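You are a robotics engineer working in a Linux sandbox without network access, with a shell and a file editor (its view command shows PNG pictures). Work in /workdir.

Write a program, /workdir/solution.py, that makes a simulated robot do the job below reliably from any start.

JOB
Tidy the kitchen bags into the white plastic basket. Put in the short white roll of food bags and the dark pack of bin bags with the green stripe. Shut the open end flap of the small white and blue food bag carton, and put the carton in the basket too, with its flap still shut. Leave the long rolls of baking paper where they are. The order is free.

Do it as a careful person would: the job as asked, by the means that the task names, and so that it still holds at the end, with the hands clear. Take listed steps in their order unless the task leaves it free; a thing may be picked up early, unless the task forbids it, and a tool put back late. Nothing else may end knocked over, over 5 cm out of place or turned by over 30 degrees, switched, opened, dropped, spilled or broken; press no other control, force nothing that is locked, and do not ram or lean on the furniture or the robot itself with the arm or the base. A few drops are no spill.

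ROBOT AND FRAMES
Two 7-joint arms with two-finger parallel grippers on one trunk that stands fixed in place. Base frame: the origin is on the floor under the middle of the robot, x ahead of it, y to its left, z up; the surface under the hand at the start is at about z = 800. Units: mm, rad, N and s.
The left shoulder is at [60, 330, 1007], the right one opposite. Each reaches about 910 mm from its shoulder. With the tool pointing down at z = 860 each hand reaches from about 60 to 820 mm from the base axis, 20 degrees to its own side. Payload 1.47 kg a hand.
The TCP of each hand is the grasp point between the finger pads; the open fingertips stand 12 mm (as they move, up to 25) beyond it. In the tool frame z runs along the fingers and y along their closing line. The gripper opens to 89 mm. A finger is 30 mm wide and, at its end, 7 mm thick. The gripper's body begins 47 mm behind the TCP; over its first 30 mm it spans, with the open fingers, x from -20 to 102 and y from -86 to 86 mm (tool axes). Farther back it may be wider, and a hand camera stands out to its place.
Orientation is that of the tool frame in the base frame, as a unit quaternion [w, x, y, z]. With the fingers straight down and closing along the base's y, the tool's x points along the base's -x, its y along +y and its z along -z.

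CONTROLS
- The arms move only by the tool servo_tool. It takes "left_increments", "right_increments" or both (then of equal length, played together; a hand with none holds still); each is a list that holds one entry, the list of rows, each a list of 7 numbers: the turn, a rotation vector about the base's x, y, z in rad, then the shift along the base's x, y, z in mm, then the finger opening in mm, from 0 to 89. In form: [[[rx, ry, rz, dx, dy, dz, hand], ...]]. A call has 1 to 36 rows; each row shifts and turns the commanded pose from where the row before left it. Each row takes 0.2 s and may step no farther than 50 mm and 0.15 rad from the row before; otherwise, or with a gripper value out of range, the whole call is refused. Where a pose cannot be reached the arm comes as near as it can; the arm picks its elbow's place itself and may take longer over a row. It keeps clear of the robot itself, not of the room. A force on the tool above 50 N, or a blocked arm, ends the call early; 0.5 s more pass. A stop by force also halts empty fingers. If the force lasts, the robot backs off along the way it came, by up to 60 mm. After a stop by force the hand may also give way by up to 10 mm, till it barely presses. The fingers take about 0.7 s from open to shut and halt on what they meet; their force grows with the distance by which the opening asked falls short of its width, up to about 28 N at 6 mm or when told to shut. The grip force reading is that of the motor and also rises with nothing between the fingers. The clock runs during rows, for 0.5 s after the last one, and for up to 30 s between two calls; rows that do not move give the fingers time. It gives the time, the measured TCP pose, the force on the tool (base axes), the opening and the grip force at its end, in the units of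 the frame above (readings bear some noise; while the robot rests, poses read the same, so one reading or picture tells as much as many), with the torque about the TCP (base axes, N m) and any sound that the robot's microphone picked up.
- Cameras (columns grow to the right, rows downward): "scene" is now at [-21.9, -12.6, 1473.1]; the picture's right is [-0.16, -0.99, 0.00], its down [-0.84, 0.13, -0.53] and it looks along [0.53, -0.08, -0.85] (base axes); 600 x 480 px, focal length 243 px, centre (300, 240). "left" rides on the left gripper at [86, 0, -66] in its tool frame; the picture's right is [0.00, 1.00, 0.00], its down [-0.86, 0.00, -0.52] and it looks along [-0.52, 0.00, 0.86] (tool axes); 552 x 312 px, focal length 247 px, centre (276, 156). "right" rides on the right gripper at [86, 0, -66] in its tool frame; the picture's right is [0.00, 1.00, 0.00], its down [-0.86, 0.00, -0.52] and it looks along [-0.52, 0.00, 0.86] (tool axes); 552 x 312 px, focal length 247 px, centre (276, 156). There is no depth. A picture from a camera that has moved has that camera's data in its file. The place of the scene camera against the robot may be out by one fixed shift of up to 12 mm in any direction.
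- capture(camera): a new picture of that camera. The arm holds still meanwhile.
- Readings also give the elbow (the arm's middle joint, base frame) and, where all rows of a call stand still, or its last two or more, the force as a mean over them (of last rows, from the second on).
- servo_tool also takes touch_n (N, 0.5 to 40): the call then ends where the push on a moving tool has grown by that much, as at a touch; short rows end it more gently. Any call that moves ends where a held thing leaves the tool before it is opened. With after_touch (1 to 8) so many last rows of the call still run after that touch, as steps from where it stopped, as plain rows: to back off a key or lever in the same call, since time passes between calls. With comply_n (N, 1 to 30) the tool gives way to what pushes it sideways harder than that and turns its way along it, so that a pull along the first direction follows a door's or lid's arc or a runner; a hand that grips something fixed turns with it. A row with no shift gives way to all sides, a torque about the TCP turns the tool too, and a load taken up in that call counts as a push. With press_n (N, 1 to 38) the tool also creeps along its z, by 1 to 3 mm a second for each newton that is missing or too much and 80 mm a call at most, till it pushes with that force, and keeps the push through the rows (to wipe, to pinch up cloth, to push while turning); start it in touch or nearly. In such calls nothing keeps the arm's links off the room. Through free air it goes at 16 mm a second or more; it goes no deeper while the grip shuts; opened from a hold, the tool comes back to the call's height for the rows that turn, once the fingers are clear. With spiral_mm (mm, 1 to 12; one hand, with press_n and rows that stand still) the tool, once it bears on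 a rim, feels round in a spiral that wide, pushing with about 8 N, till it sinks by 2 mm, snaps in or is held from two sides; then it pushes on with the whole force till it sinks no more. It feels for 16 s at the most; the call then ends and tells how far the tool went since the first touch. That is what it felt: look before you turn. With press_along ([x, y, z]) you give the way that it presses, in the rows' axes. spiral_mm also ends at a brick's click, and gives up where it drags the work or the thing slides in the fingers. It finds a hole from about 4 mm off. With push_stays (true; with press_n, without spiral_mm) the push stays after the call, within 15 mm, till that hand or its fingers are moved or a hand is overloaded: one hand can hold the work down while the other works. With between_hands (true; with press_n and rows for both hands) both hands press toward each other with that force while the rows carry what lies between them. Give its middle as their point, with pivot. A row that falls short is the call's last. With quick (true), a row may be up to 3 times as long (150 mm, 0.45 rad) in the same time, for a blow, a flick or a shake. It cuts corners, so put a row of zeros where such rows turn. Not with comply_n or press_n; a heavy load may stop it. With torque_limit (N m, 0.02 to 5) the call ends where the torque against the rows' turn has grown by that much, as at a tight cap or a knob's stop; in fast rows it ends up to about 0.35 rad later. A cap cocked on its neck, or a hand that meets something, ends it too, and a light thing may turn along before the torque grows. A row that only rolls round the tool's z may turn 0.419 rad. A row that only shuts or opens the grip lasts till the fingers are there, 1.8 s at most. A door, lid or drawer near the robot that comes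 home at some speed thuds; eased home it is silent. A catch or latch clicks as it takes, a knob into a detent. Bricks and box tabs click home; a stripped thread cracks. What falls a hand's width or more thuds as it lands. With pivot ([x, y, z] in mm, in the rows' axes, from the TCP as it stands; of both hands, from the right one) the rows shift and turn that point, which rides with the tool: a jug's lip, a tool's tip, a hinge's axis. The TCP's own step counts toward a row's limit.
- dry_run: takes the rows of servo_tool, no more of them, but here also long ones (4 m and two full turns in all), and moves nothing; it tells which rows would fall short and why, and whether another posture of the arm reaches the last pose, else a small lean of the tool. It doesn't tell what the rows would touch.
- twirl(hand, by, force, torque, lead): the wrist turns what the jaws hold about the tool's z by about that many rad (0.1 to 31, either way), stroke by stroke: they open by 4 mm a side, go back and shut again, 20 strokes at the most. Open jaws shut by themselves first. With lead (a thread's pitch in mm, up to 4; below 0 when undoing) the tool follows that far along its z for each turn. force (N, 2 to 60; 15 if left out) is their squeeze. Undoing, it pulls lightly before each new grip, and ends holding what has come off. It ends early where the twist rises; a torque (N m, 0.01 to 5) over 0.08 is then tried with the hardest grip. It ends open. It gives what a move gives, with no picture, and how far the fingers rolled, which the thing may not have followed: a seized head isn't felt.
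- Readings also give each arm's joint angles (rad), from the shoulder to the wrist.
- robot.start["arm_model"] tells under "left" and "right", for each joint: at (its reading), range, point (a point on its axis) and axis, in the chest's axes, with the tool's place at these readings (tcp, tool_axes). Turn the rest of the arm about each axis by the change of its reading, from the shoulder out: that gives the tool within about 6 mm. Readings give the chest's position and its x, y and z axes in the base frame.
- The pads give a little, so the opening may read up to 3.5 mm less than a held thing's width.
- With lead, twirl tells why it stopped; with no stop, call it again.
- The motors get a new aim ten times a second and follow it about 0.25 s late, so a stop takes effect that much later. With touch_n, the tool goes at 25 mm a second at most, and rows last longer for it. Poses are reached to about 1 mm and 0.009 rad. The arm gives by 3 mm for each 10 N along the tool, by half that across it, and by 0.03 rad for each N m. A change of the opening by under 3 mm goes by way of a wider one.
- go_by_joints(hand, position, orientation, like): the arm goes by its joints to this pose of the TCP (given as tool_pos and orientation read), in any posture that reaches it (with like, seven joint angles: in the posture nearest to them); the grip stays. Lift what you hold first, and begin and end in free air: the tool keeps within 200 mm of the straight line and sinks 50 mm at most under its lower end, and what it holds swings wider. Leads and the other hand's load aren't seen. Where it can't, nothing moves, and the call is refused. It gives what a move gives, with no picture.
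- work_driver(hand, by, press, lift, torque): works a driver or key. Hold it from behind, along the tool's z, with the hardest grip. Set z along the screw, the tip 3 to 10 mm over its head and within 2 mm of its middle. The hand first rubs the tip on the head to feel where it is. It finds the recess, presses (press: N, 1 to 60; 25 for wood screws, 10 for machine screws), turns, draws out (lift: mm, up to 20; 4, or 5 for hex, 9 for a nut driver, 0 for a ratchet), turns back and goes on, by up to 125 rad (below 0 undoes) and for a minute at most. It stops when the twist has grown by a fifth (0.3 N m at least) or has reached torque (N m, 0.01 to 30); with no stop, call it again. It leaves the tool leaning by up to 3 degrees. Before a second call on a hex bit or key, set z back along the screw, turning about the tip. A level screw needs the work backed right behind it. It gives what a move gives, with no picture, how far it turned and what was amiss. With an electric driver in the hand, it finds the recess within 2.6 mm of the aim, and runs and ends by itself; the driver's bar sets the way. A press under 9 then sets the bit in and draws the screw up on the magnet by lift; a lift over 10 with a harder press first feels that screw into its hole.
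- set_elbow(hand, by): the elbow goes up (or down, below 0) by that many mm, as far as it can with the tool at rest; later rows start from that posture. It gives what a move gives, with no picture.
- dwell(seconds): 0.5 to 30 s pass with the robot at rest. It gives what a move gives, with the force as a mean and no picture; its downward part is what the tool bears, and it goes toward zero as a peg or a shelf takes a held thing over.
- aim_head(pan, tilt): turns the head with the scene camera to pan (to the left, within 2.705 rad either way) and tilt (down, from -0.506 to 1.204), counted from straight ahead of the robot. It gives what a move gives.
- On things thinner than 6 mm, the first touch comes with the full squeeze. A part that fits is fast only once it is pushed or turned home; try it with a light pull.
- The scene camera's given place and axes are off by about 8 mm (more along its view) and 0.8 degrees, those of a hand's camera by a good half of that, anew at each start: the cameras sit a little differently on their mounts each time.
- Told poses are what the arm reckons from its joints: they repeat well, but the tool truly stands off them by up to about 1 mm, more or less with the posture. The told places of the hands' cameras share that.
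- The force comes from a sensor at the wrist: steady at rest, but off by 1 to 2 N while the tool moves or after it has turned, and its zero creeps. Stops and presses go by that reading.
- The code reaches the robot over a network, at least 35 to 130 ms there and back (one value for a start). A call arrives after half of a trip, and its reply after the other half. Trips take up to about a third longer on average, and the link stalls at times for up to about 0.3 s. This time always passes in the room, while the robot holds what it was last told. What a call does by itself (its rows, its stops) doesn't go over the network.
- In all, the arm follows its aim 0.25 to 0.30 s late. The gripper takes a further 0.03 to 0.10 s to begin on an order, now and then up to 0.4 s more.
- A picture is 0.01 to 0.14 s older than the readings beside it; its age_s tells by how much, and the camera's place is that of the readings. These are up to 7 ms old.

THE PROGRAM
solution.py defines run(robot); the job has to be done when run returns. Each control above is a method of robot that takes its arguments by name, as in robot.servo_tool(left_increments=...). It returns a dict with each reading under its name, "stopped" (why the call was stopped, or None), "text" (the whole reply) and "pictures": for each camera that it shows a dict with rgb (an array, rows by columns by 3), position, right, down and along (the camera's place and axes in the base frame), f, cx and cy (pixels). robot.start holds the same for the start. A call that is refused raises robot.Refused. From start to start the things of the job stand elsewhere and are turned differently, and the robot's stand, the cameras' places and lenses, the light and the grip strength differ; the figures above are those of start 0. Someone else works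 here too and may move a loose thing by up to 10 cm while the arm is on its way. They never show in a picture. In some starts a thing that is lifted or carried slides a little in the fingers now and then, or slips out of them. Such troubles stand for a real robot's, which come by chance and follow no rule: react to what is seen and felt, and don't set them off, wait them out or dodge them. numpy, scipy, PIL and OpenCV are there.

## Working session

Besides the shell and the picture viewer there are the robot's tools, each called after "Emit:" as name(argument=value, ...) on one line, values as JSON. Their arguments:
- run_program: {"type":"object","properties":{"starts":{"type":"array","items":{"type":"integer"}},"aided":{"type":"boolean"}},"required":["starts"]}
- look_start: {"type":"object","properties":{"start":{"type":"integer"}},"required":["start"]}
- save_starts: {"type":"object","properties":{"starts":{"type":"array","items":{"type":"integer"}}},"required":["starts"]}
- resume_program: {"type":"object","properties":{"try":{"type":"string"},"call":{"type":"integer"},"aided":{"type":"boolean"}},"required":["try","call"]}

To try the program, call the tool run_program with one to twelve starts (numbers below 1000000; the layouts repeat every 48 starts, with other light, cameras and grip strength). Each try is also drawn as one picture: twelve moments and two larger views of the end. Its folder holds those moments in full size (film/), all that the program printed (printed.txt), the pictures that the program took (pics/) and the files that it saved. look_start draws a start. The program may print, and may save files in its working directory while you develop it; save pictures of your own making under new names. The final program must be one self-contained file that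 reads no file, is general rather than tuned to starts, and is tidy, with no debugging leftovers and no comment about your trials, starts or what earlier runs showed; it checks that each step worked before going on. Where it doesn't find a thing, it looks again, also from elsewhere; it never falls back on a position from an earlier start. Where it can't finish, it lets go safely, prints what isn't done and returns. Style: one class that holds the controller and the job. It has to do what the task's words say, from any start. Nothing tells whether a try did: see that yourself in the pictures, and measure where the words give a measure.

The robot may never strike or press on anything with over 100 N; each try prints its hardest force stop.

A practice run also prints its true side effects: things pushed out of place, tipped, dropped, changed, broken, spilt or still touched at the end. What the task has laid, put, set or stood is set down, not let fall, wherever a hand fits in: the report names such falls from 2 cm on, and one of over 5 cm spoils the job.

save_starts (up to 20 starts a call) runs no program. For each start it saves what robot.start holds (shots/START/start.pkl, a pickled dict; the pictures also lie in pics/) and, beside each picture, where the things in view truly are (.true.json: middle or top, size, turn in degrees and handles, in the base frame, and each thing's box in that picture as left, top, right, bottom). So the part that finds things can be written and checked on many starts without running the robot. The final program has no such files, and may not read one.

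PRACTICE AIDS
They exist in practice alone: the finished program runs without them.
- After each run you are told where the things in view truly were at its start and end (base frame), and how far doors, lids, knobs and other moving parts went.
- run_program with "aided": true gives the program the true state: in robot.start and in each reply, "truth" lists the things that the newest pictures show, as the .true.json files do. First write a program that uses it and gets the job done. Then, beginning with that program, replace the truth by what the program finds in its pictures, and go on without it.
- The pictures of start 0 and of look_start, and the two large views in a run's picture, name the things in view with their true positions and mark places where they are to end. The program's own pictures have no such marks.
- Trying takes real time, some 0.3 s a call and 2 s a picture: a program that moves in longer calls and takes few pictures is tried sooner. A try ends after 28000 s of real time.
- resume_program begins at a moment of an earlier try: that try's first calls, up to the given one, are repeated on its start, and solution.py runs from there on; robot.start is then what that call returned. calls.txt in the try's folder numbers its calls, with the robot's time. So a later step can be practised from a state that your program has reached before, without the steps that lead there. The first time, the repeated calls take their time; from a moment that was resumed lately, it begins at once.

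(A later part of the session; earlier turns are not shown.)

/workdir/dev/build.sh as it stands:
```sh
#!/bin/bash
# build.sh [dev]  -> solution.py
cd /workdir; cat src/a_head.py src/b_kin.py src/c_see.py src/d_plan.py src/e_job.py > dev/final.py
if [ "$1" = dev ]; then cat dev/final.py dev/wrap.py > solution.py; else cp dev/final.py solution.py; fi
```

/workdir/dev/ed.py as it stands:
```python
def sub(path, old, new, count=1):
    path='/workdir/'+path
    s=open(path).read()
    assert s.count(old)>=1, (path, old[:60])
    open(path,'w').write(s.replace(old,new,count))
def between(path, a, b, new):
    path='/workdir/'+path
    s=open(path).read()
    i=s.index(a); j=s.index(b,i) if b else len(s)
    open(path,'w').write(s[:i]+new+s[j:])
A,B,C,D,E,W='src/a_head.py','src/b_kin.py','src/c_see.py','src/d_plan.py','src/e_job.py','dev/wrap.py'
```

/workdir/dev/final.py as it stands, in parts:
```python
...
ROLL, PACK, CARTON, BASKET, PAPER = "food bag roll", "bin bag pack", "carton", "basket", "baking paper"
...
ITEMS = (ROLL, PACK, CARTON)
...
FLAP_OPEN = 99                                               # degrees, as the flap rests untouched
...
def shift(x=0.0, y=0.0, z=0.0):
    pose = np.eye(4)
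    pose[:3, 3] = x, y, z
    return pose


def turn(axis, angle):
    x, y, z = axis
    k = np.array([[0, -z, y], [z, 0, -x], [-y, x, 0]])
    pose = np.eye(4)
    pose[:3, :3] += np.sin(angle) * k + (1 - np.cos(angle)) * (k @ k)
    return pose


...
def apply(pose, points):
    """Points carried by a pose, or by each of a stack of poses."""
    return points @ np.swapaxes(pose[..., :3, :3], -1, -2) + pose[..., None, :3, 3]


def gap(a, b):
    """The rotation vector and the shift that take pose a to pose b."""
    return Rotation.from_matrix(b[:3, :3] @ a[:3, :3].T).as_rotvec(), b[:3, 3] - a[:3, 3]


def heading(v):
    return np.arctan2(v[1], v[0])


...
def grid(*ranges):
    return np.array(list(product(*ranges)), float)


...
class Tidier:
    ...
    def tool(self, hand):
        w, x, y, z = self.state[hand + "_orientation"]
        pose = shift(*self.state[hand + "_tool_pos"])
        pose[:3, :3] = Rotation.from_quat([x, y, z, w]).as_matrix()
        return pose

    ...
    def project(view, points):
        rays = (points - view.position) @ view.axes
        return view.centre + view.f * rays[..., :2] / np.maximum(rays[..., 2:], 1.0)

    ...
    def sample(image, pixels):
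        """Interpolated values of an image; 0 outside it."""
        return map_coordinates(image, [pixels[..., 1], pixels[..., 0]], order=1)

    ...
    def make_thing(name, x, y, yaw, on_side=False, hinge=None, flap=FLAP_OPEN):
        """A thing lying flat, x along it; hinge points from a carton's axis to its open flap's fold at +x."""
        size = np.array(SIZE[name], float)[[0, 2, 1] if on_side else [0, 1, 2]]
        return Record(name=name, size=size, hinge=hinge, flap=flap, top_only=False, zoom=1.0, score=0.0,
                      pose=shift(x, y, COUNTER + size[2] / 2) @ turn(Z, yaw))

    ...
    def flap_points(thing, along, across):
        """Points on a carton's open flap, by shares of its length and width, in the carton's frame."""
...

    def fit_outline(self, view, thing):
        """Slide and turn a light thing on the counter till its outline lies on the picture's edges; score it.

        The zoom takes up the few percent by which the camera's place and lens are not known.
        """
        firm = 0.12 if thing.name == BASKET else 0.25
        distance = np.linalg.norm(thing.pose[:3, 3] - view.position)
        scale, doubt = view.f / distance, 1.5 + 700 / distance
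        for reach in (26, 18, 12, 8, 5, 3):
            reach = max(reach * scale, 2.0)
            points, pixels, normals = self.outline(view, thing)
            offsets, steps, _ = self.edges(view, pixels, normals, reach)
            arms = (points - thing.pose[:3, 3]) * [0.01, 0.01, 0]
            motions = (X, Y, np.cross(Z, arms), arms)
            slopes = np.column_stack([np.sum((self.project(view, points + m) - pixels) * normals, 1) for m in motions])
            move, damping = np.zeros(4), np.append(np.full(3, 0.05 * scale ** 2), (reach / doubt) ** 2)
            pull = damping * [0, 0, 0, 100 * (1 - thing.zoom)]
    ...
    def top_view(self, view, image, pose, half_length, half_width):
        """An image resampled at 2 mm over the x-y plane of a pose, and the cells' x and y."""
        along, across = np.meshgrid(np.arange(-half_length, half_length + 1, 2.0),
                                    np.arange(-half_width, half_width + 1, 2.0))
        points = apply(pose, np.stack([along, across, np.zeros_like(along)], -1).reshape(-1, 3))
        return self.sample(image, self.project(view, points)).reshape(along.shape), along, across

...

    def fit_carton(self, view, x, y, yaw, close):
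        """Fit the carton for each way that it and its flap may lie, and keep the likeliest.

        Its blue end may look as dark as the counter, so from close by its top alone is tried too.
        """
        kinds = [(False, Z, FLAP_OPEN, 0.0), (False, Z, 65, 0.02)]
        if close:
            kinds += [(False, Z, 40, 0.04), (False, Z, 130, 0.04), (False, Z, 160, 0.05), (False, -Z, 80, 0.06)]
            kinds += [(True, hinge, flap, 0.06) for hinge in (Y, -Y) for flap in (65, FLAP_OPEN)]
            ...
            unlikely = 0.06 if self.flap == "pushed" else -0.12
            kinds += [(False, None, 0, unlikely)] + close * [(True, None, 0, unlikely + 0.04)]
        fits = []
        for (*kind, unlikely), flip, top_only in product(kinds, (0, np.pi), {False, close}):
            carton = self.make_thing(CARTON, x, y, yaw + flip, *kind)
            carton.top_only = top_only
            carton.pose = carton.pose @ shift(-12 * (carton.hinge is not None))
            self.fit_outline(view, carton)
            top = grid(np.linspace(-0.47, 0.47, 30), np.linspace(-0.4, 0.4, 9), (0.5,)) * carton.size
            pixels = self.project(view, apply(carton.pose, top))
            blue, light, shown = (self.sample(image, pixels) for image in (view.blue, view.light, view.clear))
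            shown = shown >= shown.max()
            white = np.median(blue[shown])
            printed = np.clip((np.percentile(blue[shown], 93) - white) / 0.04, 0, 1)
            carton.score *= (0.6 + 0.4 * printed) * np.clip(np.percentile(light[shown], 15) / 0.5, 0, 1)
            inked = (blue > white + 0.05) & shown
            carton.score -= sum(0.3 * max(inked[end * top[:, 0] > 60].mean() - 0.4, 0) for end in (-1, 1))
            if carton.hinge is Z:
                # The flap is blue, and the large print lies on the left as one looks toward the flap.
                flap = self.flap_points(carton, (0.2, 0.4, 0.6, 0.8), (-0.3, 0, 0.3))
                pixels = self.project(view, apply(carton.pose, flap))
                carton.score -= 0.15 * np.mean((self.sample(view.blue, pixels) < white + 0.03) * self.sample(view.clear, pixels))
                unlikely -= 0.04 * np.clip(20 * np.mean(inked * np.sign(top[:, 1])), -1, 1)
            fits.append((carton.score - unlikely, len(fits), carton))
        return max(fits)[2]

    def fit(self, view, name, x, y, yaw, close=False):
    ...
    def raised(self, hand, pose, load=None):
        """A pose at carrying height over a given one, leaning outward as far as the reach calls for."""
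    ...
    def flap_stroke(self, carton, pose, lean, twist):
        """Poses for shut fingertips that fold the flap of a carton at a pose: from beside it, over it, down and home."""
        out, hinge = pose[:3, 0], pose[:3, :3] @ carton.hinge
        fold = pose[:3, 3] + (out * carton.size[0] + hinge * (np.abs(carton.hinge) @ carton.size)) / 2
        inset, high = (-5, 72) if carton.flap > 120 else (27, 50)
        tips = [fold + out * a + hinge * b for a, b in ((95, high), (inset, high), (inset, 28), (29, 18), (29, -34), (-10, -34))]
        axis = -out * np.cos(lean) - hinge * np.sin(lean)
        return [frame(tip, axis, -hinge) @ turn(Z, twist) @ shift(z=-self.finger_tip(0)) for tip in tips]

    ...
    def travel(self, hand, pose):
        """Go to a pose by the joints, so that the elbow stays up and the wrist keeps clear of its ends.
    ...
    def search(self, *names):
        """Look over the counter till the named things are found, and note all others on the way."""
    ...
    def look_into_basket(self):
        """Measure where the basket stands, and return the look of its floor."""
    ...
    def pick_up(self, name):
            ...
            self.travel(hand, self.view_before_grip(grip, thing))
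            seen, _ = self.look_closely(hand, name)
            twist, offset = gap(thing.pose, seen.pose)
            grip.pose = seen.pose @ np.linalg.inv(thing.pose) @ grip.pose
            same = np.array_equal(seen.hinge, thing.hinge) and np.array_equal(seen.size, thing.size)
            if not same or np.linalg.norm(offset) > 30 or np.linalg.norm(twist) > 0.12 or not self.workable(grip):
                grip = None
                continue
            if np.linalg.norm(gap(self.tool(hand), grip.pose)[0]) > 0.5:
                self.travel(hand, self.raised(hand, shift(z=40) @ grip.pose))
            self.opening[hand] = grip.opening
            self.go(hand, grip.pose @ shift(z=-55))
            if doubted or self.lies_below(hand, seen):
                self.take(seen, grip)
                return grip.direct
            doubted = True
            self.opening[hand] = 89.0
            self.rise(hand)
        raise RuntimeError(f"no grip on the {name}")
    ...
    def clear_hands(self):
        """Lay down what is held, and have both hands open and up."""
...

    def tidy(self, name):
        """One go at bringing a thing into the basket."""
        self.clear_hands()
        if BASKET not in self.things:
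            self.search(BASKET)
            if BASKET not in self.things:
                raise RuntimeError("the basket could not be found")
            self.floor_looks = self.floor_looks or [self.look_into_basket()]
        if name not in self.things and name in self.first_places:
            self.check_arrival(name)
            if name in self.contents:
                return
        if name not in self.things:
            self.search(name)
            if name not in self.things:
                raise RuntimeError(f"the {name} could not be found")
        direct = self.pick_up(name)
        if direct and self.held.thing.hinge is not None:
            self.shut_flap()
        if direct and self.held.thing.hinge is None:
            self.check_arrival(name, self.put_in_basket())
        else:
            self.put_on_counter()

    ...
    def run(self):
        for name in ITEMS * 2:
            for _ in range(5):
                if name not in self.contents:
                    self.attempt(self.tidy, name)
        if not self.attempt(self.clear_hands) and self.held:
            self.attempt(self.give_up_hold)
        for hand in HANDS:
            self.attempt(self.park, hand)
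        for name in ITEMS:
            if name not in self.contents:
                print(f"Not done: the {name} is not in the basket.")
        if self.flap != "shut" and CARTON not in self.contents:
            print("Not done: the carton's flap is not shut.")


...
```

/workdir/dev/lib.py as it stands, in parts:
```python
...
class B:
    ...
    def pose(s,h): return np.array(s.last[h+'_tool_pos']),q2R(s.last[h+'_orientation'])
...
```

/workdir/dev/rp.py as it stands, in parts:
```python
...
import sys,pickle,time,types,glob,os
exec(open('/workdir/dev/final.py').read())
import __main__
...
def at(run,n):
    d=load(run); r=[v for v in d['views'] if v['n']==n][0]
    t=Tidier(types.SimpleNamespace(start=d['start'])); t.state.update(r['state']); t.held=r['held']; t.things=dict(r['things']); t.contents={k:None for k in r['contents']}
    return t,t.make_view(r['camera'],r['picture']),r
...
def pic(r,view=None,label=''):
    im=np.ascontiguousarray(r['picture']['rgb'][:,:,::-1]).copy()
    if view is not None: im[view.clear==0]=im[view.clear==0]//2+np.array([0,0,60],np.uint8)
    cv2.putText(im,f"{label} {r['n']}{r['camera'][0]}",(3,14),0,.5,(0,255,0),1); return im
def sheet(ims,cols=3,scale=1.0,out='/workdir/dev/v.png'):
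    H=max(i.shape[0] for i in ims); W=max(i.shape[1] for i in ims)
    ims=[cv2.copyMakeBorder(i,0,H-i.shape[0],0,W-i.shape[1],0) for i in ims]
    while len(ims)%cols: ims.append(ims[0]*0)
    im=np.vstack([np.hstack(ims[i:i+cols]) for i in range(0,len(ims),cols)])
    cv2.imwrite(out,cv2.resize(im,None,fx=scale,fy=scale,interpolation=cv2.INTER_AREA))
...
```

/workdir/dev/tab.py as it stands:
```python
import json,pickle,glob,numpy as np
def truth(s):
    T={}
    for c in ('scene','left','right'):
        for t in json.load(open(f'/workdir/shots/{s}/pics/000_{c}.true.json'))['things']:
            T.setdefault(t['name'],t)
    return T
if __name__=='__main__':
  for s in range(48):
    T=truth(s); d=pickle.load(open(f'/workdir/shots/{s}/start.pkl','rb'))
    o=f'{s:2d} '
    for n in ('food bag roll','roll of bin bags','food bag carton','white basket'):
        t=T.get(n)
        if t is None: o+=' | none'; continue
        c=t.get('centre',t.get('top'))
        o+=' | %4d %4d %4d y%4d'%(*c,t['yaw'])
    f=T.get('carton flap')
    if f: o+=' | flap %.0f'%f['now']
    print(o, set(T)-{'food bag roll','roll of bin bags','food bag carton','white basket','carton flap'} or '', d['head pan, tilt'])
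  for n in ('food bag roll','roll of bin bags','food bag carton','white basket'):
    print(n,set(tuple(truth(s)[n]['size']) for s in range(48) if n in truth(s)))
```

View /workdir/dev/v.png

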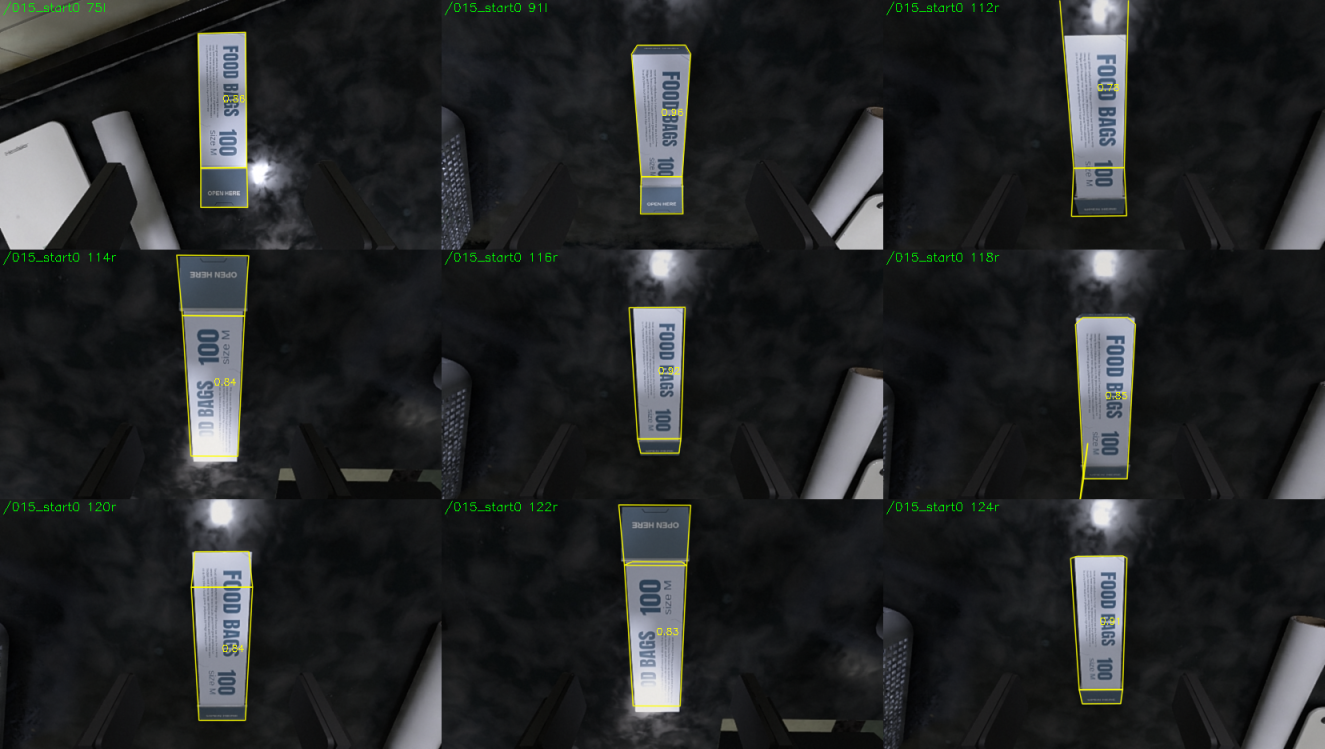

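```bash
cd /workdir/dev; python3 - <<'E'
from rp import *
for n in (91,112,114):
    t,v,r=at('015_start0',n)
    print([q for q in r['truth'] if 'carton' in q['name']])
E
sed -n '/^\[ 8[0-9]/,/^\[116/p' ../runs/015_start0/log.txt | cut -c1-170 | head -30
```

```text
[{'name': 'carton flap', 'centre': [616.0, 92.0, 857.0], 'handles': [[634.0, 92.0, 861.0]], 'moves': 'turns', 'axis': [0.0, -1.0, 0.0], 'pivot': [588.0, 92.0, 853.0], 'now': 98.7, 'shut_open': [0.0, 170.0]}, {'name': 'food bag carton', 'centre': [495.0, 92.0, 826.0], 'size': [184.0, 64.0, 53.0], 'yaw': 0.0, 'tilt': 0, 'foot_top_z': [800.0, 853.0]}]
[{'name': 'carton flap', 'centre': [611.0, 93.0, 841.0], 'handles': [[628.0, 93.0, 834.0]], 'moves': 'turns', 'axis': [0.02, -1.0, 0.0], 'pivot': [585.0, 93.0, 853.0], 'now': 65.1, 'shut_open': [0.0, 170.0]}, {'name': 'food bag carton', 'centre': [492.0, 91.0, 826.0], 'size': [184.0, 64.0, 53.0], 'yaw': 1.0, 'tilt': 0, 'foot_top_z': [800.0, 853.0]}]
[{'name': 'carton flap', 'centre': [611.0, 93.0, 841.0], 'handles': [[628.0, 93.0, 834.0]], 'moves': 'turns', 'axis': [0.02, -1.0, 0.0], 'pivot': [585.0, 93.0, 853.0], 'now': 65.1, 'shut_open': [0.0, 170.0]}, {'name': 'food bag carton', 'centre': [492.0, 91.0, 826.0], 'size': [184.0, 64.0, 53.0], 'yaw': 1.0, 'tilt': 0, 'foot_top_z': [800.0, 853.0]}]
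[ 80  149]   put_on_counter
[ 85  162]      set_down at [272.0, -364.0] l tilt 0 height 2.8
[ 89  167]  tidy carton
[ 89  167]   pick_up carton
[ 89  167]      grip left cost 0.5 kind (0, 0) roll 0 open 89 direct False cpu 0.3
[ 91  169]      close left carton (495,91) y1 sc 0.94 seen 1.00 z0.98 h[0, 0, 1]  | err [-0.0, -1.0] dyaw 0.6
[ 93  171]    take  
[ 96  178]     heard thud
[ 96  178]   put_on_counter
[ 97  179]  SETBACK the carton slipped from the fingers
[ 97  179]  tidy carton
[103  191]     close right basket (595,-350) y157 sc 0.97 seen 0.77 z1.00  | err [-4.0, 0.0] dyaw -0.2
[103  191]     arrival carton False False 
[108  196]     found carton (519,96) y-180 sc 0.86 seen 1.00 z0.98 hNone  | err [27.0, 5.0] dyaw -0.9
[108  196]   pick_up carton
[108  196]      grip right cost 0.6 kind (10, 0) roll 0 open 89 direct True cpu 1.0
[112  207]      close right carton (489,87) y-179 sc 0.74 seen 1.00 z0.91 hNone  | err [-3.0, -4.0] dyaw -0.1
[112  207]      grip right cost 0.6 kind (10, 0) roll 0 open 89 direct True cpu 1.2
[114  215]      close right carton (491,93) y1 sc 0.81 seen 1.00 z0.91 h[0, 0, 1]  | err [-1.0, 2.0] dyaw -0.4
[114  215]      grip right cost 0.6 kind (10, 0) roll 0 open 89 direct True cpu 1.1
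[116  221]      close right carton (491,87) y1 sc 0.76 seen 1.00 z0.92 hNone  | err [-1.0, -4.0] dyaw -0.1
```

```bash
cd /workdir/dev; cat t1.py t2.py; cp -r ../src ../src_bak1
```

```text
import sys,pickle,time,json,types
sys.path.insert(0,'/workdir/dev')
from tab import truth
exec(''.join(open(f'/workdir/src/{n}.py').read() for n in ('a_head','b_kin','c_see')))
TN={ROLL:'food bag roll',PACK:'roll of bin bags',CARTON:'food bag carton',BASKET:'white basket'}
def draw(t,view,pic,th,im,col):
    for part in t.convex_parts(th):
        h=cv2.convexHull((t.project(view,apply(th.pose,part))*16).astype(np.int32)); cv2.polylines(im,[h],True,col,1,cv2.LINE_AA,4)
    u=t.project(view,th.pose[:3,3]); cv2.putText(im,'%.2f'%th.score,(int(u[0]),int(u[1])),0,.4,col,1)
def err(th,tr):
    c=np.array(tr.get('centre',tr.get('top'))[:2]); d=th.pose[:2,3]-c
    per=2*np.pi if th.name==CARTON else np.pi
    return np.linalg.norm(d),np.degrees(wrap(heading(th.pose[:,0])-np.radians(tr['yaw']),per))
if __name__=='__main__':
    names=[n for n in TN if n[:3] in sys.argv[1].split(',')]
    ss=eval(sys.argv[2]); 
    for name in names:
      good=[];bad=[];miss=[];t0=time.time()
      for s in ss:
        d=pickle.load(open(f'/workdir/shots/{s}/start.pkl','rb')); T=truth(s)
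        t=Tidier(types.SimpleNamespace(start=d)); best=None
        if TN[name] not in T: continue
        for cam,pic in d['pictures'].items():
            v=t.make_view(cam,pic)
            for th in t.detect(v,name):
                e=err(th,T[TN[name]]); r=(s,cam,round(th.score,2),round(th.seen,2),round(e[0]),round(e[1]))
                ok=e[0]<45 and abs(wrap(e[1],180))<15
                (good if ok else bad).append(r)
                k=th.score*min(th.seen+.35,1)
                if best is None or k>best[0]: best=(k,ok,r)
        if not best or not best[1] or best[0]<.7: miss.append((s,best and best[1],best and best[2]))
      print(name,'time/pic %.2f'%((time.time()-t0)/len(ss)/3))
      f=lambda L:' '.join('%d%s:%.2f/%.2f/%d/%d'%(r[0],r[1][0],*r[2:]) for r in L)
      print(' top bad',f(sorted(bad,key=lambda r:-r[2]*min(r[3]+.35,1))[:12]))
      print(' low good',f(sorted([g for g in good if g[3]>.8],key=lambda r:r[2])[:12]))
      for c in 'sl','lr':
        G=np.array([g[2:] for g in good if (g[1]=='scene')==(c=='sl') and g[2]>.6 and g[3]>.7]); 
        if len(G): print(' ',c,len(G),'score med %.2f err med %.0f max %.0f yaw p90 %.0f max %.0f'%(np.median(G[:,0]),np.median(G[:,2]),G[:,2].max(),np.percentile(abs(G[:,3]),90),abs(G[:,3]).max()))
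      print(' weak/miss',[(m[0],m[1],m[2] and f([m[2]])) for m in miss])
import sys
from t1 import *
name=[n for n in TN if n[:3]==sys.argv[1]][0]; ims=[]
for a in sys.argv[2:]:
    s=int(a[:-1]); cam={'s':'scene','l':'left','r':'right'}[a[-1]]
    d=pickle.load(open(f'/workdir/shots/{s}/start.pkl','rb')); t=Tidier(types.SimpleNamespace(start=d)); pic=d['pictures'][cam]
    v=t.make_view(cam,pic); im=pic['rgb'][:,:,::-1].copy(); im[v.clear==0]=im[v.clear==0]//2+np.array([0,0,60],np.uint8)
    for th in t.detect(v,name): draw(t,v,pic,th,im,(0,255,255))
    cv2.putText(im,a,(3,14),0,.5,(0,255,0),1)
    ims.append(cv2.copyMakeBorder(im,0,480-im.shape[0],0,600-im.shape[1],0)[:400,:560])
while len(ims)%3: ims.append(ims[0]*0)
cv2.imwrite('/workdir/dev/v.png',np.vstack([np.hstack(ims[i:i+3]) for i in range(0,len(ims),3)]))
```

```bash
cd /workdir/dev; python3 t1.py car 'range(48)' > base_car.txt 2>&1; cat base_car.txt | cut -c1-420
python3 - <<'E'
from ed import *
sub(C,'def fit_outline(self, view, thing):','def fit_outline(self, view, thing, reaches=(26, 18, 12, 8, 5, 3)):')
sub(C,'for reach in (26, 18, 12, 8, 5, 3):','for reach in reaches:')
between(C,'    def fit_carton(','            top = grid(np.linspace(-0.47','''    def centre_on_top(self, view, carton):
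        """Slide a carton along its axis till its top covers the white stretch of the picture."""
        top = carton.pose @ shift(z=carton.size[2] / 2)
        (blue, along, _), (light, _, _), (clear, _, _) = (
            self.top_view(view, image, top, 170, 0.42 * carton.size[1]) for image in (view.blue, view.light, view.clear))
        middle = (np.abs(along) < 50) & (clear >= clear.max())
        if middle.any():
            blue = (np.percentile(blue[middle], 30) + 0.06 - blue) / 0.04
            light = (light / max(np.percentile(light[middle], 60), 0.01) - 0.6) / 0.25
            white = np.percentile(np.clip(np.minimum(blue, light), 0, 1), 75, axis=0)
            centres = np.arange(-60, 60.1, 1.0)
            beyond = np.abs(along[0] - centres[:, None]) - carton.zoom * carton.size[0] / 2
            window = np.clip(-beyond / 2, -1, 1) * (0.15 + np.exp(-np.abs(beyond) / 10)) * (beyond < 16)
            carton.pose = carton.pose @ shift(centres[np.argmax(window @ ((white - 0.5) * (clear.mean(0) > 0.7)))])

    def fit_carton(self, view, x, y, yaw, close):
        """Fit the carton's body, then try each way that its flap may stand, and keep the likeliest.

        Its blue end may look as dark as the counter, so from close by its top alone is tried too.
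        """
        kinds = [(False, Z, FLAP_OPEN, 0.0), (False, Z, 65, 0.02)]
        if close:
            kinds += [(False, Z, flap, 0.03) for flap in (30, 48, 82, 130, 160)] + [(False, -Z, 80, 0.12)]
            kinds += [(True, hinge, flap, 0.08) for hinge in (Y, -Y) for flap in (65, FLAP_OPEN)]
        if self.flap != "open":
            unlikely = 0.06 if self.flap == "pushed" else -0.12
            kinds += [(False, None, 0, unlikely)] + close * [(True, None, 0, unlikely + 0.04)]
        bodies = {}
        for on_side in {False, close}:
            bodies[on_side] = body = self.make_thing(CARTON, x, y, yaw, on_side)
            body.top_only = close
            for reaches in ((26, 18, 12), (8, 5)):
                self.centre_on_top(view, self.fit_outline(view, body, reaches))
        fits = []
        for (on_side, hinge, flap, unlikely), flip, top_only in product(kinds, (0, np.pi), {False, close}):
            carton = Record(**{**vars(bodies[on_side]), "hinge": hinge, "flap": flap, "top_only": top_only})
            carton.pose = carton.pose @ turn(Z, flip)
            self.fit_outline(view, carton, (3,) if close else (12, 5))
''')
E
./build.sh dev; python3 t4.py 017 015_start12 015_start40 015_start2 | cut -c1-110;  python3 t1.py car 'range(48)' | cut -c1-420
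```

```text
Traceback (most recent call last):
  File "/workdir/dev/t1.py", line 21, in <module>
    t=Tidier(types.SimpleNamespace(start=d)); best=None
  File "<string>", line 111, in __init__
AttributeError: 'Tidier' object has no attribute 'perch'
/015_start12 91 e -4 -5 dy -0 sc 1.00 flap [95.6] 99 [0. 0. 1.] False z0.99 0.1s
/015_start12 114 e -5 -1 dy 0 sc 0.76 flap [65.9] 82 [0. 0. 1.] False z0.95 0.5s
/015_start12 116 e -5 1 dy 1 sc 0.95 flap [65.9] 82 [0. 0. 1.] False z0.93 0.1s
/015_start12 118 e -4 1 dy 1 sc 0.96 flap [65.9] 82 [0. 0. 1.] False z0.93 0.1s
/015_start40 74 e -5 -2 dy 0 sc 1.00 flap [71.5] 82 [0. 0. 1.] False z0.95 0.1s
/015_start40 76 e -6 -2 dy 0 sc 0.94 flap [71.5] 99 [0. 0. 1.] True z0.94 0.1s
/015_start40 78 e 7 -2 dy 0 sc 0.85 flap [71.5] 65 [0. 0. 1.] True z0.95 0.4s
/015_start40 80 e -6 -2 dy 0 sc 0.93 flap [71.5] 99 [0. 0. 1.] True z0.94 0.2s
/015_start40 82 e -5 -2 dy 0 sc 1.00 flap [71.5] 82 [0. 0. 1.] False z0.95 0.2s
/015_start40 84 e -6 -2 dy 0 sc 0.94 flap [71.5] 99 [0. 0. 1.] True z0.94 0.1s
/015_start40 86 e -5 -2 dy 0 sc 1.00 flap [71.5] 82 [0. 0. 1.] True z0.95 0.1s
s/017_start0 50 e -6 1 dy 0 sc 0.86 flap [99.2] 99 [0. 0. 1.] True z1.05 0.5s
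s/017_start0 69 e 7 -4 dy 0 sc 0.97 flap [98.7] 99 [0. 0. 1.] True z1.01 0.1s
s/017_start0 88 e 8 -4 dy 0 sc 1.00 flap [86.4] 82 [0. 0. 1.] False z1.02 0.1s
s/017_start0 108 e 6 -2 dy 0 sc 0.88 flap [51.0] 48 [0. 0. 1.] True z1.02 0.4s
s/017_start0 127 e 5 -2 dy 0 sc 0.73 flap [33.0] 30 [0. 0. 1.] True z1.01 0.5s
/017_start12 112 e 3 0 dy 1 sc 0.89 flap [57.3] 80 [-0. -0. -1.] True z1.01 0.6s
/017_start40 87 e 1 -3 dy -0 sc 1.00 flap [55.3] 48 [0. 0. 1.] False z1.01 0.1s
/017_start40 89 e 1 -3 dy -0 sc 1.00 flap [55.3] 48 [0. 0. 1.] True z1.01 0.2s
/017_start40 118 e 1 -1 dy 0 sc 0.90 flap [95.8] 99 [0. 0. 1.] True z1.00 0.5s
/017_start40 120 e -1 -1 dy 0 sc 0.86 flap [95.8] 99 [0. 0. 1.] True z1.00 0.5s
/017_start40 138 e -1 -2 dy 0 sc 0.90 flap [82.1] 82 [0. 0. 1.] True z0.99 0.1s
32 rms [4.4 2.2 0.4] mean [-0.48 -1.15  0.19  0.93]Traceback (most recent call last):
  File "/workdir/dev/t1.py", line 21, in <module>
    t=Tidier(types.SimpleNamespace(start=d)); best=None
  File "<string>", line 111, in __init__
AttributeError: 'Tidier' object has no attribute 'perch'
```

```bash
cd /workdir/dev; sed -i "s#exec(''.join(open(f'/workdir/src/{n}.py').read() for n in ('a_head','b_kin','c_see')))#import os; exec(''.join(open(f'/workdir/{os.environ.get(\"SRC\",\"src\")}/{n}.py').read() for n in ('a_head','b_kin','c_see','d_plan','e_job')))#" t1.py
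(SRC=src_bak1 python3 t1.py car 'range(48)' | cut -c1-400 > base_car.txt &  python3 t1.py car 'range(48)' | cut -c1-400 > new_car.txt; wait); cat base_car.txt new_car.txt
python3 t4.py 017 > /dev/null
```

```text
carton time/pic 0.54
 top bad 15s:0.86/1.00/60/-1 22s:0.84/1.00/71/0 27l:0.82/1.00/52/0 25s:0.81/1.00/87/-180 22l:0.72/1.00/76/180 27l:0.57/1.00/77/1 22l:0.56/0.70/295/-180 25r:0.67/0.46/565/149 6r:0.54/0.69/338/-28 35r:0.52/1.00/408/-172 43r:0.47/0.73/106/116 21s:0.49/0.58/412/64
 low good 36l:0.27/0.89/29/2 23l:0.70/0.92/21/-1 41s:0.70/1.00/34/2 41r:0.73/1.00/12/1 6l:0.77/1.00/21/0 5l:0.81/1.00/19/-1 34l:0.83/1.00/28/-1 40l:0.83/0.98/11/0 43l:0.83/1.00/8/0 7r:0.85/0.86/2/1 13l:0.87/0.84/8/0 46l:0.88/0.85/6/-1
  sl 27 score med 0.98 err med 18 max 41 yaw p90 2 max 180
  lr 51 score med 0.95 err med 8 max 28 yaw p90 1 max 2
 weak/miss [(22, np.False_, '22s:0.84/1.00/71/0')]
carton time/pic 0.45
 top bad 25r:0.68/0.45/565/149 43r:0.49/0.73/105/116 35r:0.46/1.00/373/3 12r:0.45/0.67/447/-6 45r:0.42/0.73/403/-153 15r:0.39/0.72/318/-94 19r:0.39/0.80/311/96 40r:0.39/0.71/285/143 45s:0.41/0.58/344/109 41s:0.38/1.00/63/152 1r:0.36/0.74/454/-119 8r:0.36/0.79/251/124
 low good 5l:0.31/1.00/23/13 41s:0.69/1.00/31/1 23l:0.70/0.92/21/-1 41r:0.74/1.00/12/1 40l:0.78/0.98/13/-1 45s:0.78/1.00/22/5 6l:0.80/1.00/20/0 5l:0.83/1.00/19/-1 43l:0.83/1.00/8/0 7s:0.84/0.82/22/-1 7r:0.86/0.86/2/1 13l:0.88/0.84/8/0
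  sl 32 score med 0.99 err med 18 max 44 yaw p90 2 max 5
  lr 58 score med 0.95 err med 7 max 25 yaw p90 1 max 1
 weak/miss []
```

View /workdir/dev/v.png

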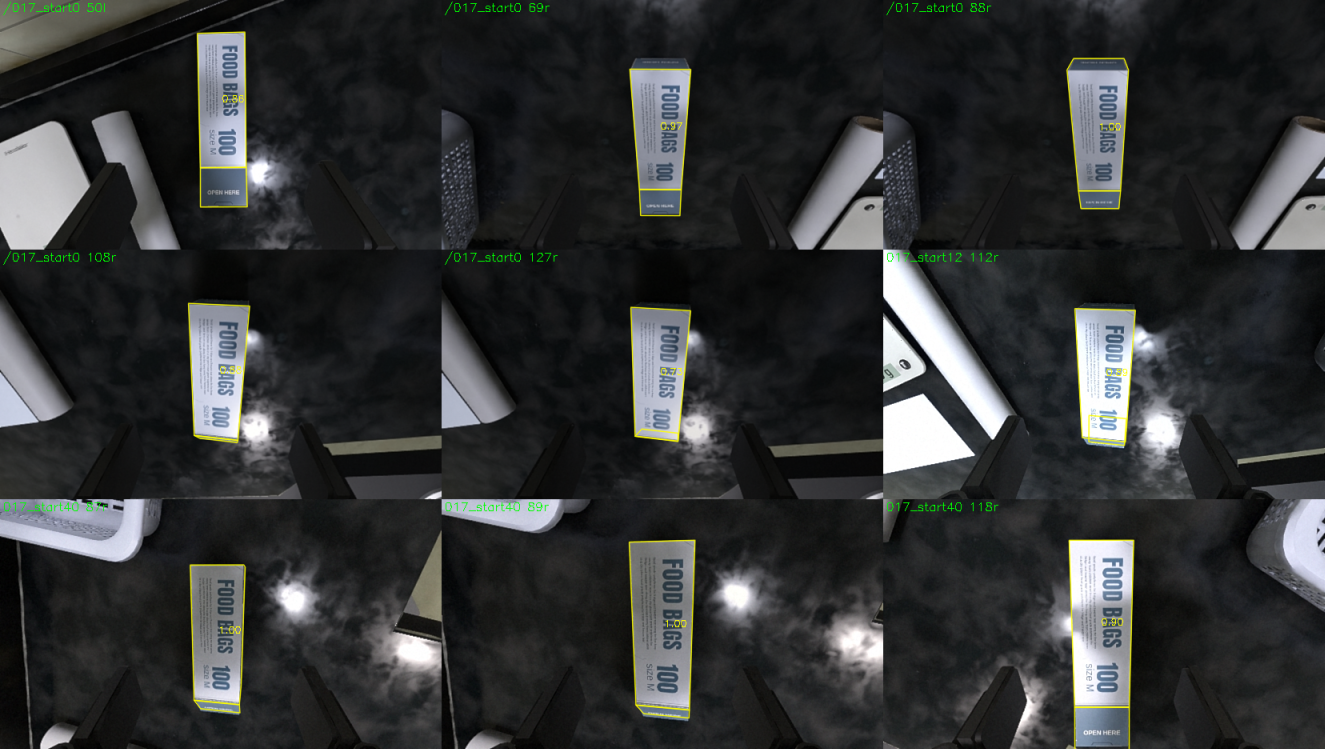

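```bash
cd /workdir/dev; python3 - <<'E'
from ed import *
sub(C,'''for flap in (30, 48, 82, 130, 160)] + [(False, -Z, 80, 0.12)]
''','''for flap in (30, 48, 82, 130, 160)]
''')
sub(C,'''        if self.flap != "open":
''','''            kinds += [(False, -Z, 80, 0.06)] * (self.flap == "pushed")
        if self.flap != "open":
''')
sub(C,'''                carton.score -= 0.15 * np.mean((self.sample(view.blue, pixels) < white + 0.03) * self.sample(view.clear, pixels))
                unlikely -= 0.04 *''','''                missing = (self.sample(view.blue, pixels) < white + 0.03) * self.sample(view.clear, pixels)
                carton.score -= 0.15 * missing.mean() * np.clip(np.linalg.norm(pixels[1] - pixels[-2]) / 6, 0.4, 1)
                unlikely -= 0.06 *''')
sub(D,'(29, -34), (-10, -34))','(29, -34), (-16, -34))')
between(E,'    def tidy(self, name):','        if name not in self.things and name in self.first_places','''    def tidy(self, name):
        """One go at bringing a thing into the basket."""
        self.clear_hands()
        if BASKET not in self.things:
            self.search(BASKET)
            if BASKET not in self.things:
                raise RuntimeError("the basket could not be found")
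        if not self.floor_looks:
            self.floor_looks.append(self.look_into_basket())
''')
sub(E,'''        for name in ITEMS * 2:
            for _ in range(5):
''','''        for name in ITEMS * 3:
            for _ in range(6):
''')
sub(E,'''            if np.linalg.norm(gap(self.tool(hand), grip.pose)[0]) > 0.5:
                self.travel(hand, self.raised(hand, shift(z=40) @ grip.pose))
''','''            if np.linalg.norm(gap(self.tool(hand), grip.pose)[0]) > 0.5:
                self.travel(hand, self.raised(hand, shift(z=40) @ grip.pose))
''')
E
./build.sh dev; python3 t4.py 017 015_start12 015_start40 015_start2 | cut -c1-110 | tail -8
```

```text
s/017_start0 127 e 5 -2 dy 0 sc 0.80 flap [33.0] 48 [0. 0. 1.] True z1.01 0.6s
/017_start12 112 e 2 0 dy 1 sc 0.75 flap [57.3] 65 [0. 0. 1.] True z1.00 0.6s
/017_start40 87 e 1 -3 dy -0 sc 1.00 flap [55.3] 48 [0. 0. 1.] False z1.01 0.2s
/017_start40 89 e 1 -3 dy -0 sc 1.00 flap [55.3] 48 [0. 0. 1.] True z1.01 0.2s
/017_start40 118 e 1 -1 dy 0 sc 0.90 flap [95.8] 99 [0. 0. 1.] True z1.00 0.7s
/017_start40 120 e -1 -1 dy 0 sc 0.86 flap [95.8] 99 [0. 0. 1.] True z1.00 0.6s
/017_start40 138 e -1 -2 dy 0 sc 0.90 flap [82.1] 82 [0. 0. 1.] True z0.99 0.1s
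32 rms [ 4.4  2.2 31.7] mean [-0.54 -1.16 -5.43  0.93]
```

```bash
cd /workdir/dev; python3 t4.py 017 015_start12 015_start40 015_start2 | grep -E 'dy -?1[0-9][0-9]'; cat > x.py <<'E'
from rp import *
src=open('final.py').read().replace("            fits.append((carton.score - unlikely, len(fits), carton))","            fits.append((carton.score - unlikely, len(fits), carton)); DBG.append((round(carton.score-unlikely,3),round(carton.score,2),round(unlikely,3),flap,on_side,flip>0,top_only,round(np.mean(inked*np.sign(top[:,1])),3)))")
DBG=[]; exec(src)
import rp; rp.Tidier=Tidier
t,v,r=at(sys.argv[1],int(sys.argv[2])); b=t.things[CARTON]
t.fit(v,CARTON,*b.pose[:2,3],heading(b.pose[:,0]),close=True)
for d in sorted(DBG)[::-1][:6]: print(*d)
E
```

```text
/015_start12 114 e -6 -1 dy -179 sc 0.76 flap [65.9] 48 [0. 0. 1.] False z0.94 0.4s
```

```bash
cd /workdir/dev; python3 x.py 015_start12 114; python3 x.py 017_start0 127;  python3 x.py 017_start12 112; python3 - <<'E'
from rp import *
t,v,r=at('015_start12',114); sheet([pic(r)],1,1.5)
E
```

```text
0.738 0.76 0.026 [[ 99.87733515 -19.2         19.40721557]
 [ 99.87733515   0.          19.40721557]
 [ 99.87733515  19.2         19.40721557]
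 [107.7546703  -19.2         12.31443115]
 [107.7546703    0.          12.31443115]
 [107.7546703   19.2         12.31443115]
 [115.63200545 -19.2          5.22164672]
 [115.63200545   0.           5.22164672]
 [115.63200545  19.2          5.22164672]
 [123.5093406  -19.2         -1.87113771]
 [123.5093406    0.          -1.87113771]
 [123.5093406   19.2         -1.87113771]] False False False 0.004
0.718 0.75 0.03 [[102.49684153 -19.2         25.02476513]
 [102.49684153   0.          25.02476513]
 [102.49684153  19.2         25.02476513]
 [112.99368306 -19.2         23.54953026]
 [112.99368306   0.          23.54953026]
 [112.99368306  19.2         23.54953026]
 [123.49052459 -19.2         22.07429539]
 [123.49052459   0.          22.07429539]
 [123.49052459  19.2         22.07429539]
 [133.98736611 -19.2         20.59906052]
 [133.98736611   0.          20.59906052]
 [133.98736611  19.2         20.59906052]] False True False 0.0
0.713 0.74 0.03 [[102.49684153 -19.2         25.02476513]
 [102.49684153   0.          25.02476513]
 [102.49684153  19.2         25.02476513]
 [112.99368306 -19.2         23.54953026]
 [112.99368306   0.          23.54953026]
 [112.99368306  19.2         23.54953026]
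 [123.49052459 -19.2         22.07429539]
 [123.49052459   0.          22.07429539]
 [123.49052459  19.2         22.07429539]
 [133.98736611 -19.2         20.59906052]
 [133.98736611   0.          20.59906052]
 [133.98736611  19.2         20.59906052]] False True True 0.0
0.695 0.68 -0.013 [[102.46949641 -19.2         28.15820533]
 [102.46949641   0.          28.15820533]
 [102.46949641  19.2         28.15820533]
 [112.93899282 -19.2         29.81641066]
 [112.93899282   0.          29.81641066]
 [112.93899282  19.2         29.81641066]
 [123.40848923 -19.2         31.47461599]
 [123.40848923   0.          31.47461599]
 [123.40848923  19.2         31.47461599]
 [133.87798564 -19.2         33.13282132]
 [133.87798564   0.          33.13282132]
 [133.87798564  19.2         33.13282132]] False True False 0.011
0.693 0.68 -0.009 [[102.46949641 -19.2         28.15820533]
 [102.46949641   0.          28.15820533]
 [102.46949641  19.2         28.15820533]
 [112.93899282 -19.2         29.81641066]
 [112.93899282   0.          29.81641066]
 [112.93899282  19.2         29.81641066]
 [123.40848923 -19.2         31.47461599]
 [123.40848923   0.          31.47461599]
 [123.40848923  19.2         31.47461599]
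 [133.87798564 -19.2         33.13282132]
 [133.87798564   0.          33.13282132]
 [133.87798564  19.2         33.13282132]] False True True 0.007
0.683 0.72 0.034 [[ 99.87733515 -19.2         19.40721557]
 [ 99.87733515   0.          19.40721557]
 [ 99.87733515  19.2         19.40721557]
 [107.7546703  -19.2         12.31443115]
 [107.7546703    0.          12.31443115]
 [107.7546703   19.2         12.31443115]
 [115.63200545 -19.2          5.22164672]
 [115.63200545   0.           5.22164672]
 [115.63200545  19.2          5.22164672]
 [123.5093406  -19.2         -1.87113771]
 [123.5093406    0.          -1.87113771]
 [123.5093406   19.2         -1.87113771]] False False True -0.004
0.832 0.8 -0.03 [[ 99.87733515 -19.2         19.40721557]
 [ 99.87733515   0.          19.40721557]
 [ 99.87733515  19.2         19.40721557]
 [107.7546703  -19.2         12.31443115]
 [107.7546703    0.          12.31443115]
 [107.7546703   19.2         12.31443115]
 [115.63200545 -19.2          5.22164672]
 [115.63200545   0.           5.22164672]
 [115.63200545  19.2          5.22164672]
 [123.5093406  -19.2         -1.87113771]
 [123.5093406    0.          -1.87113771]
 [123.5093406   19.2         -1.87113771]] False False True 0.159
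0.827 0.8 -0.03 [[ 99.87733515 -19.2         19.40721557]
 [ 99.87733515   0.          19.40721557]
 [ 99.87733515  19.2         19.40721557]
 [107.7546703  -19.2         12.31443115]
 [107.7546703    0.          12.31443115]
 [107.7546703   19.2         12.31443115]
 [115.63200545 -19.2          5.22164672]
 [115.63200545   0.           5.22164672]
 [115.63200545  19.2          5.22164672]
 [123.5093406  -19.2         -1.87113771]
 [123.5093406    0.          -1.87113771]
 [123.5093406   19.2         -1.87113771]] False False False 0.148
0.762 0.73 -0.03 [[ 97.3        -19.2         17.32013072]
 [ 97.3          0.          17.32013072]
 [ 97.3         19.2         17.32013072]
 [102.6        -19.2          8.14026144]
 [102.6          0.           8.14026144]
 [102.6         19.2          8.14026144]
 [107.9        -19.2         -1.03960784]
 [107.9          0.          -1.03960784]
 [107.9         19.2         -1.03960784]
 [113.2        -19.2        -10.21947712]
 [113.2          0.         -10.21947712]
 [113.2         19.2        -10.21947712]] False False True 0.148
0.758 0.73 -0.03 [[ 97.3        -19.2         17.32013072]
 [ 97.3          0.          17.32013072]
 [ 97.3         19.2         17.32013072]
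 [102.6        -19.2          8.14026144]
 [102.6          0.           8.14026144]
 [102.6         19.2          8.14026144]
 [107.9        -19.2         -1.03960784]
 [107.9          0.          -1.03960784]
 [107.9         19.2         -1.03960784]
 [113.2        -19.2        -10.21947712]
 [113.2          0.         -10.21947712]
 [113.2         19.2        -10.21947712]] False False False 0.144
0.528 0.49 -0.04 [[101.60686254 -19.2         22.02024643]
 [101.60686254   0.          22.02024643]
 [101.60686254  19.2         22.02024643]
 [111.21372509 -19.2         17.54049285]
 [111.21372509   0.          17.54049285]
 [111.21372509  19.2         17.54049285]
 [120.82058763 -19.2         13.06073928]
 [120.82058763   0.          13.06073928]
 [120.82058763  19.2         13.06073928]
 [130.42745017 -19.2          8.5809857 ]
 [130.42745017   0.           8.5809857 ]
 [130.42745017  19.2          8.5809857 ]] False False True 0.119
0.517 0.48 -0.04 [[101.60686254 -19.2         22.02024643]
 [101.60686254   0.          22.02024643]
 [101.60686254  19.2         22.02024643]
 [111.21372509 -19.2         17.54049285]
 [111.21372509   0.          17.54049285]
 [111.21372509  19.2         17.54049285]
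 [120.82058763 -19.2         13.06073928]
 [120.82058763   0.          13.06073928]
 [120.82058763  19.2         13.06073928]
 [130.42745017 -19.2          8.5809857 ]
 [130.42745017   0.           8.5809857 ]
 [130.42745017  19.2          8.5809857 ]] False False False 0.119Traceback (most recent call last):
  File "/workdir/dev/x.py", line 7, in <module>
    for d in sorted(DBG)[::-1][:6]: print(*d)
             ~~~~~~^^^^^
ValueError: The truth value of an array with more than one element is ambiguous. Use a.any() or a.all()
```

View /workdir/dev/v.png

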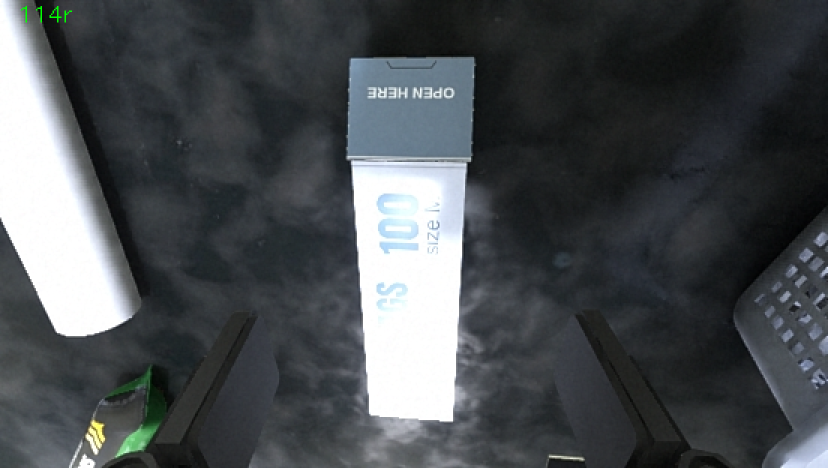

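```bash
cd /workdir/dev; python3 - <<'E'
from ed import *
sub(C,'''                flap = self.flap_points(carton, (0.2, 0.4, 0.6, 0.8), (-0.3, 0, 0.3))
                pixels = self.project(view, apply(carton.pose, flap))
''','''                on_flap = self.flap_points(carton, (0.2, 0.4, 0.6, 0.8), (-0.3, 0, 0.3))
                pixels = self.project(view, apply(carton.pose, on_flap))
''')
sub(C,'/ 6, 0.4, 1)','/ 6, 0.6, 1)')
E
./build.sh dev; python3 t4.py 017 015_start12 015_start40 015_start2 | tail -1
```

```text
32 rms [ 4.4  2.2 31.7] mean [-0.54 -1.16 -5.43  0.93]
```

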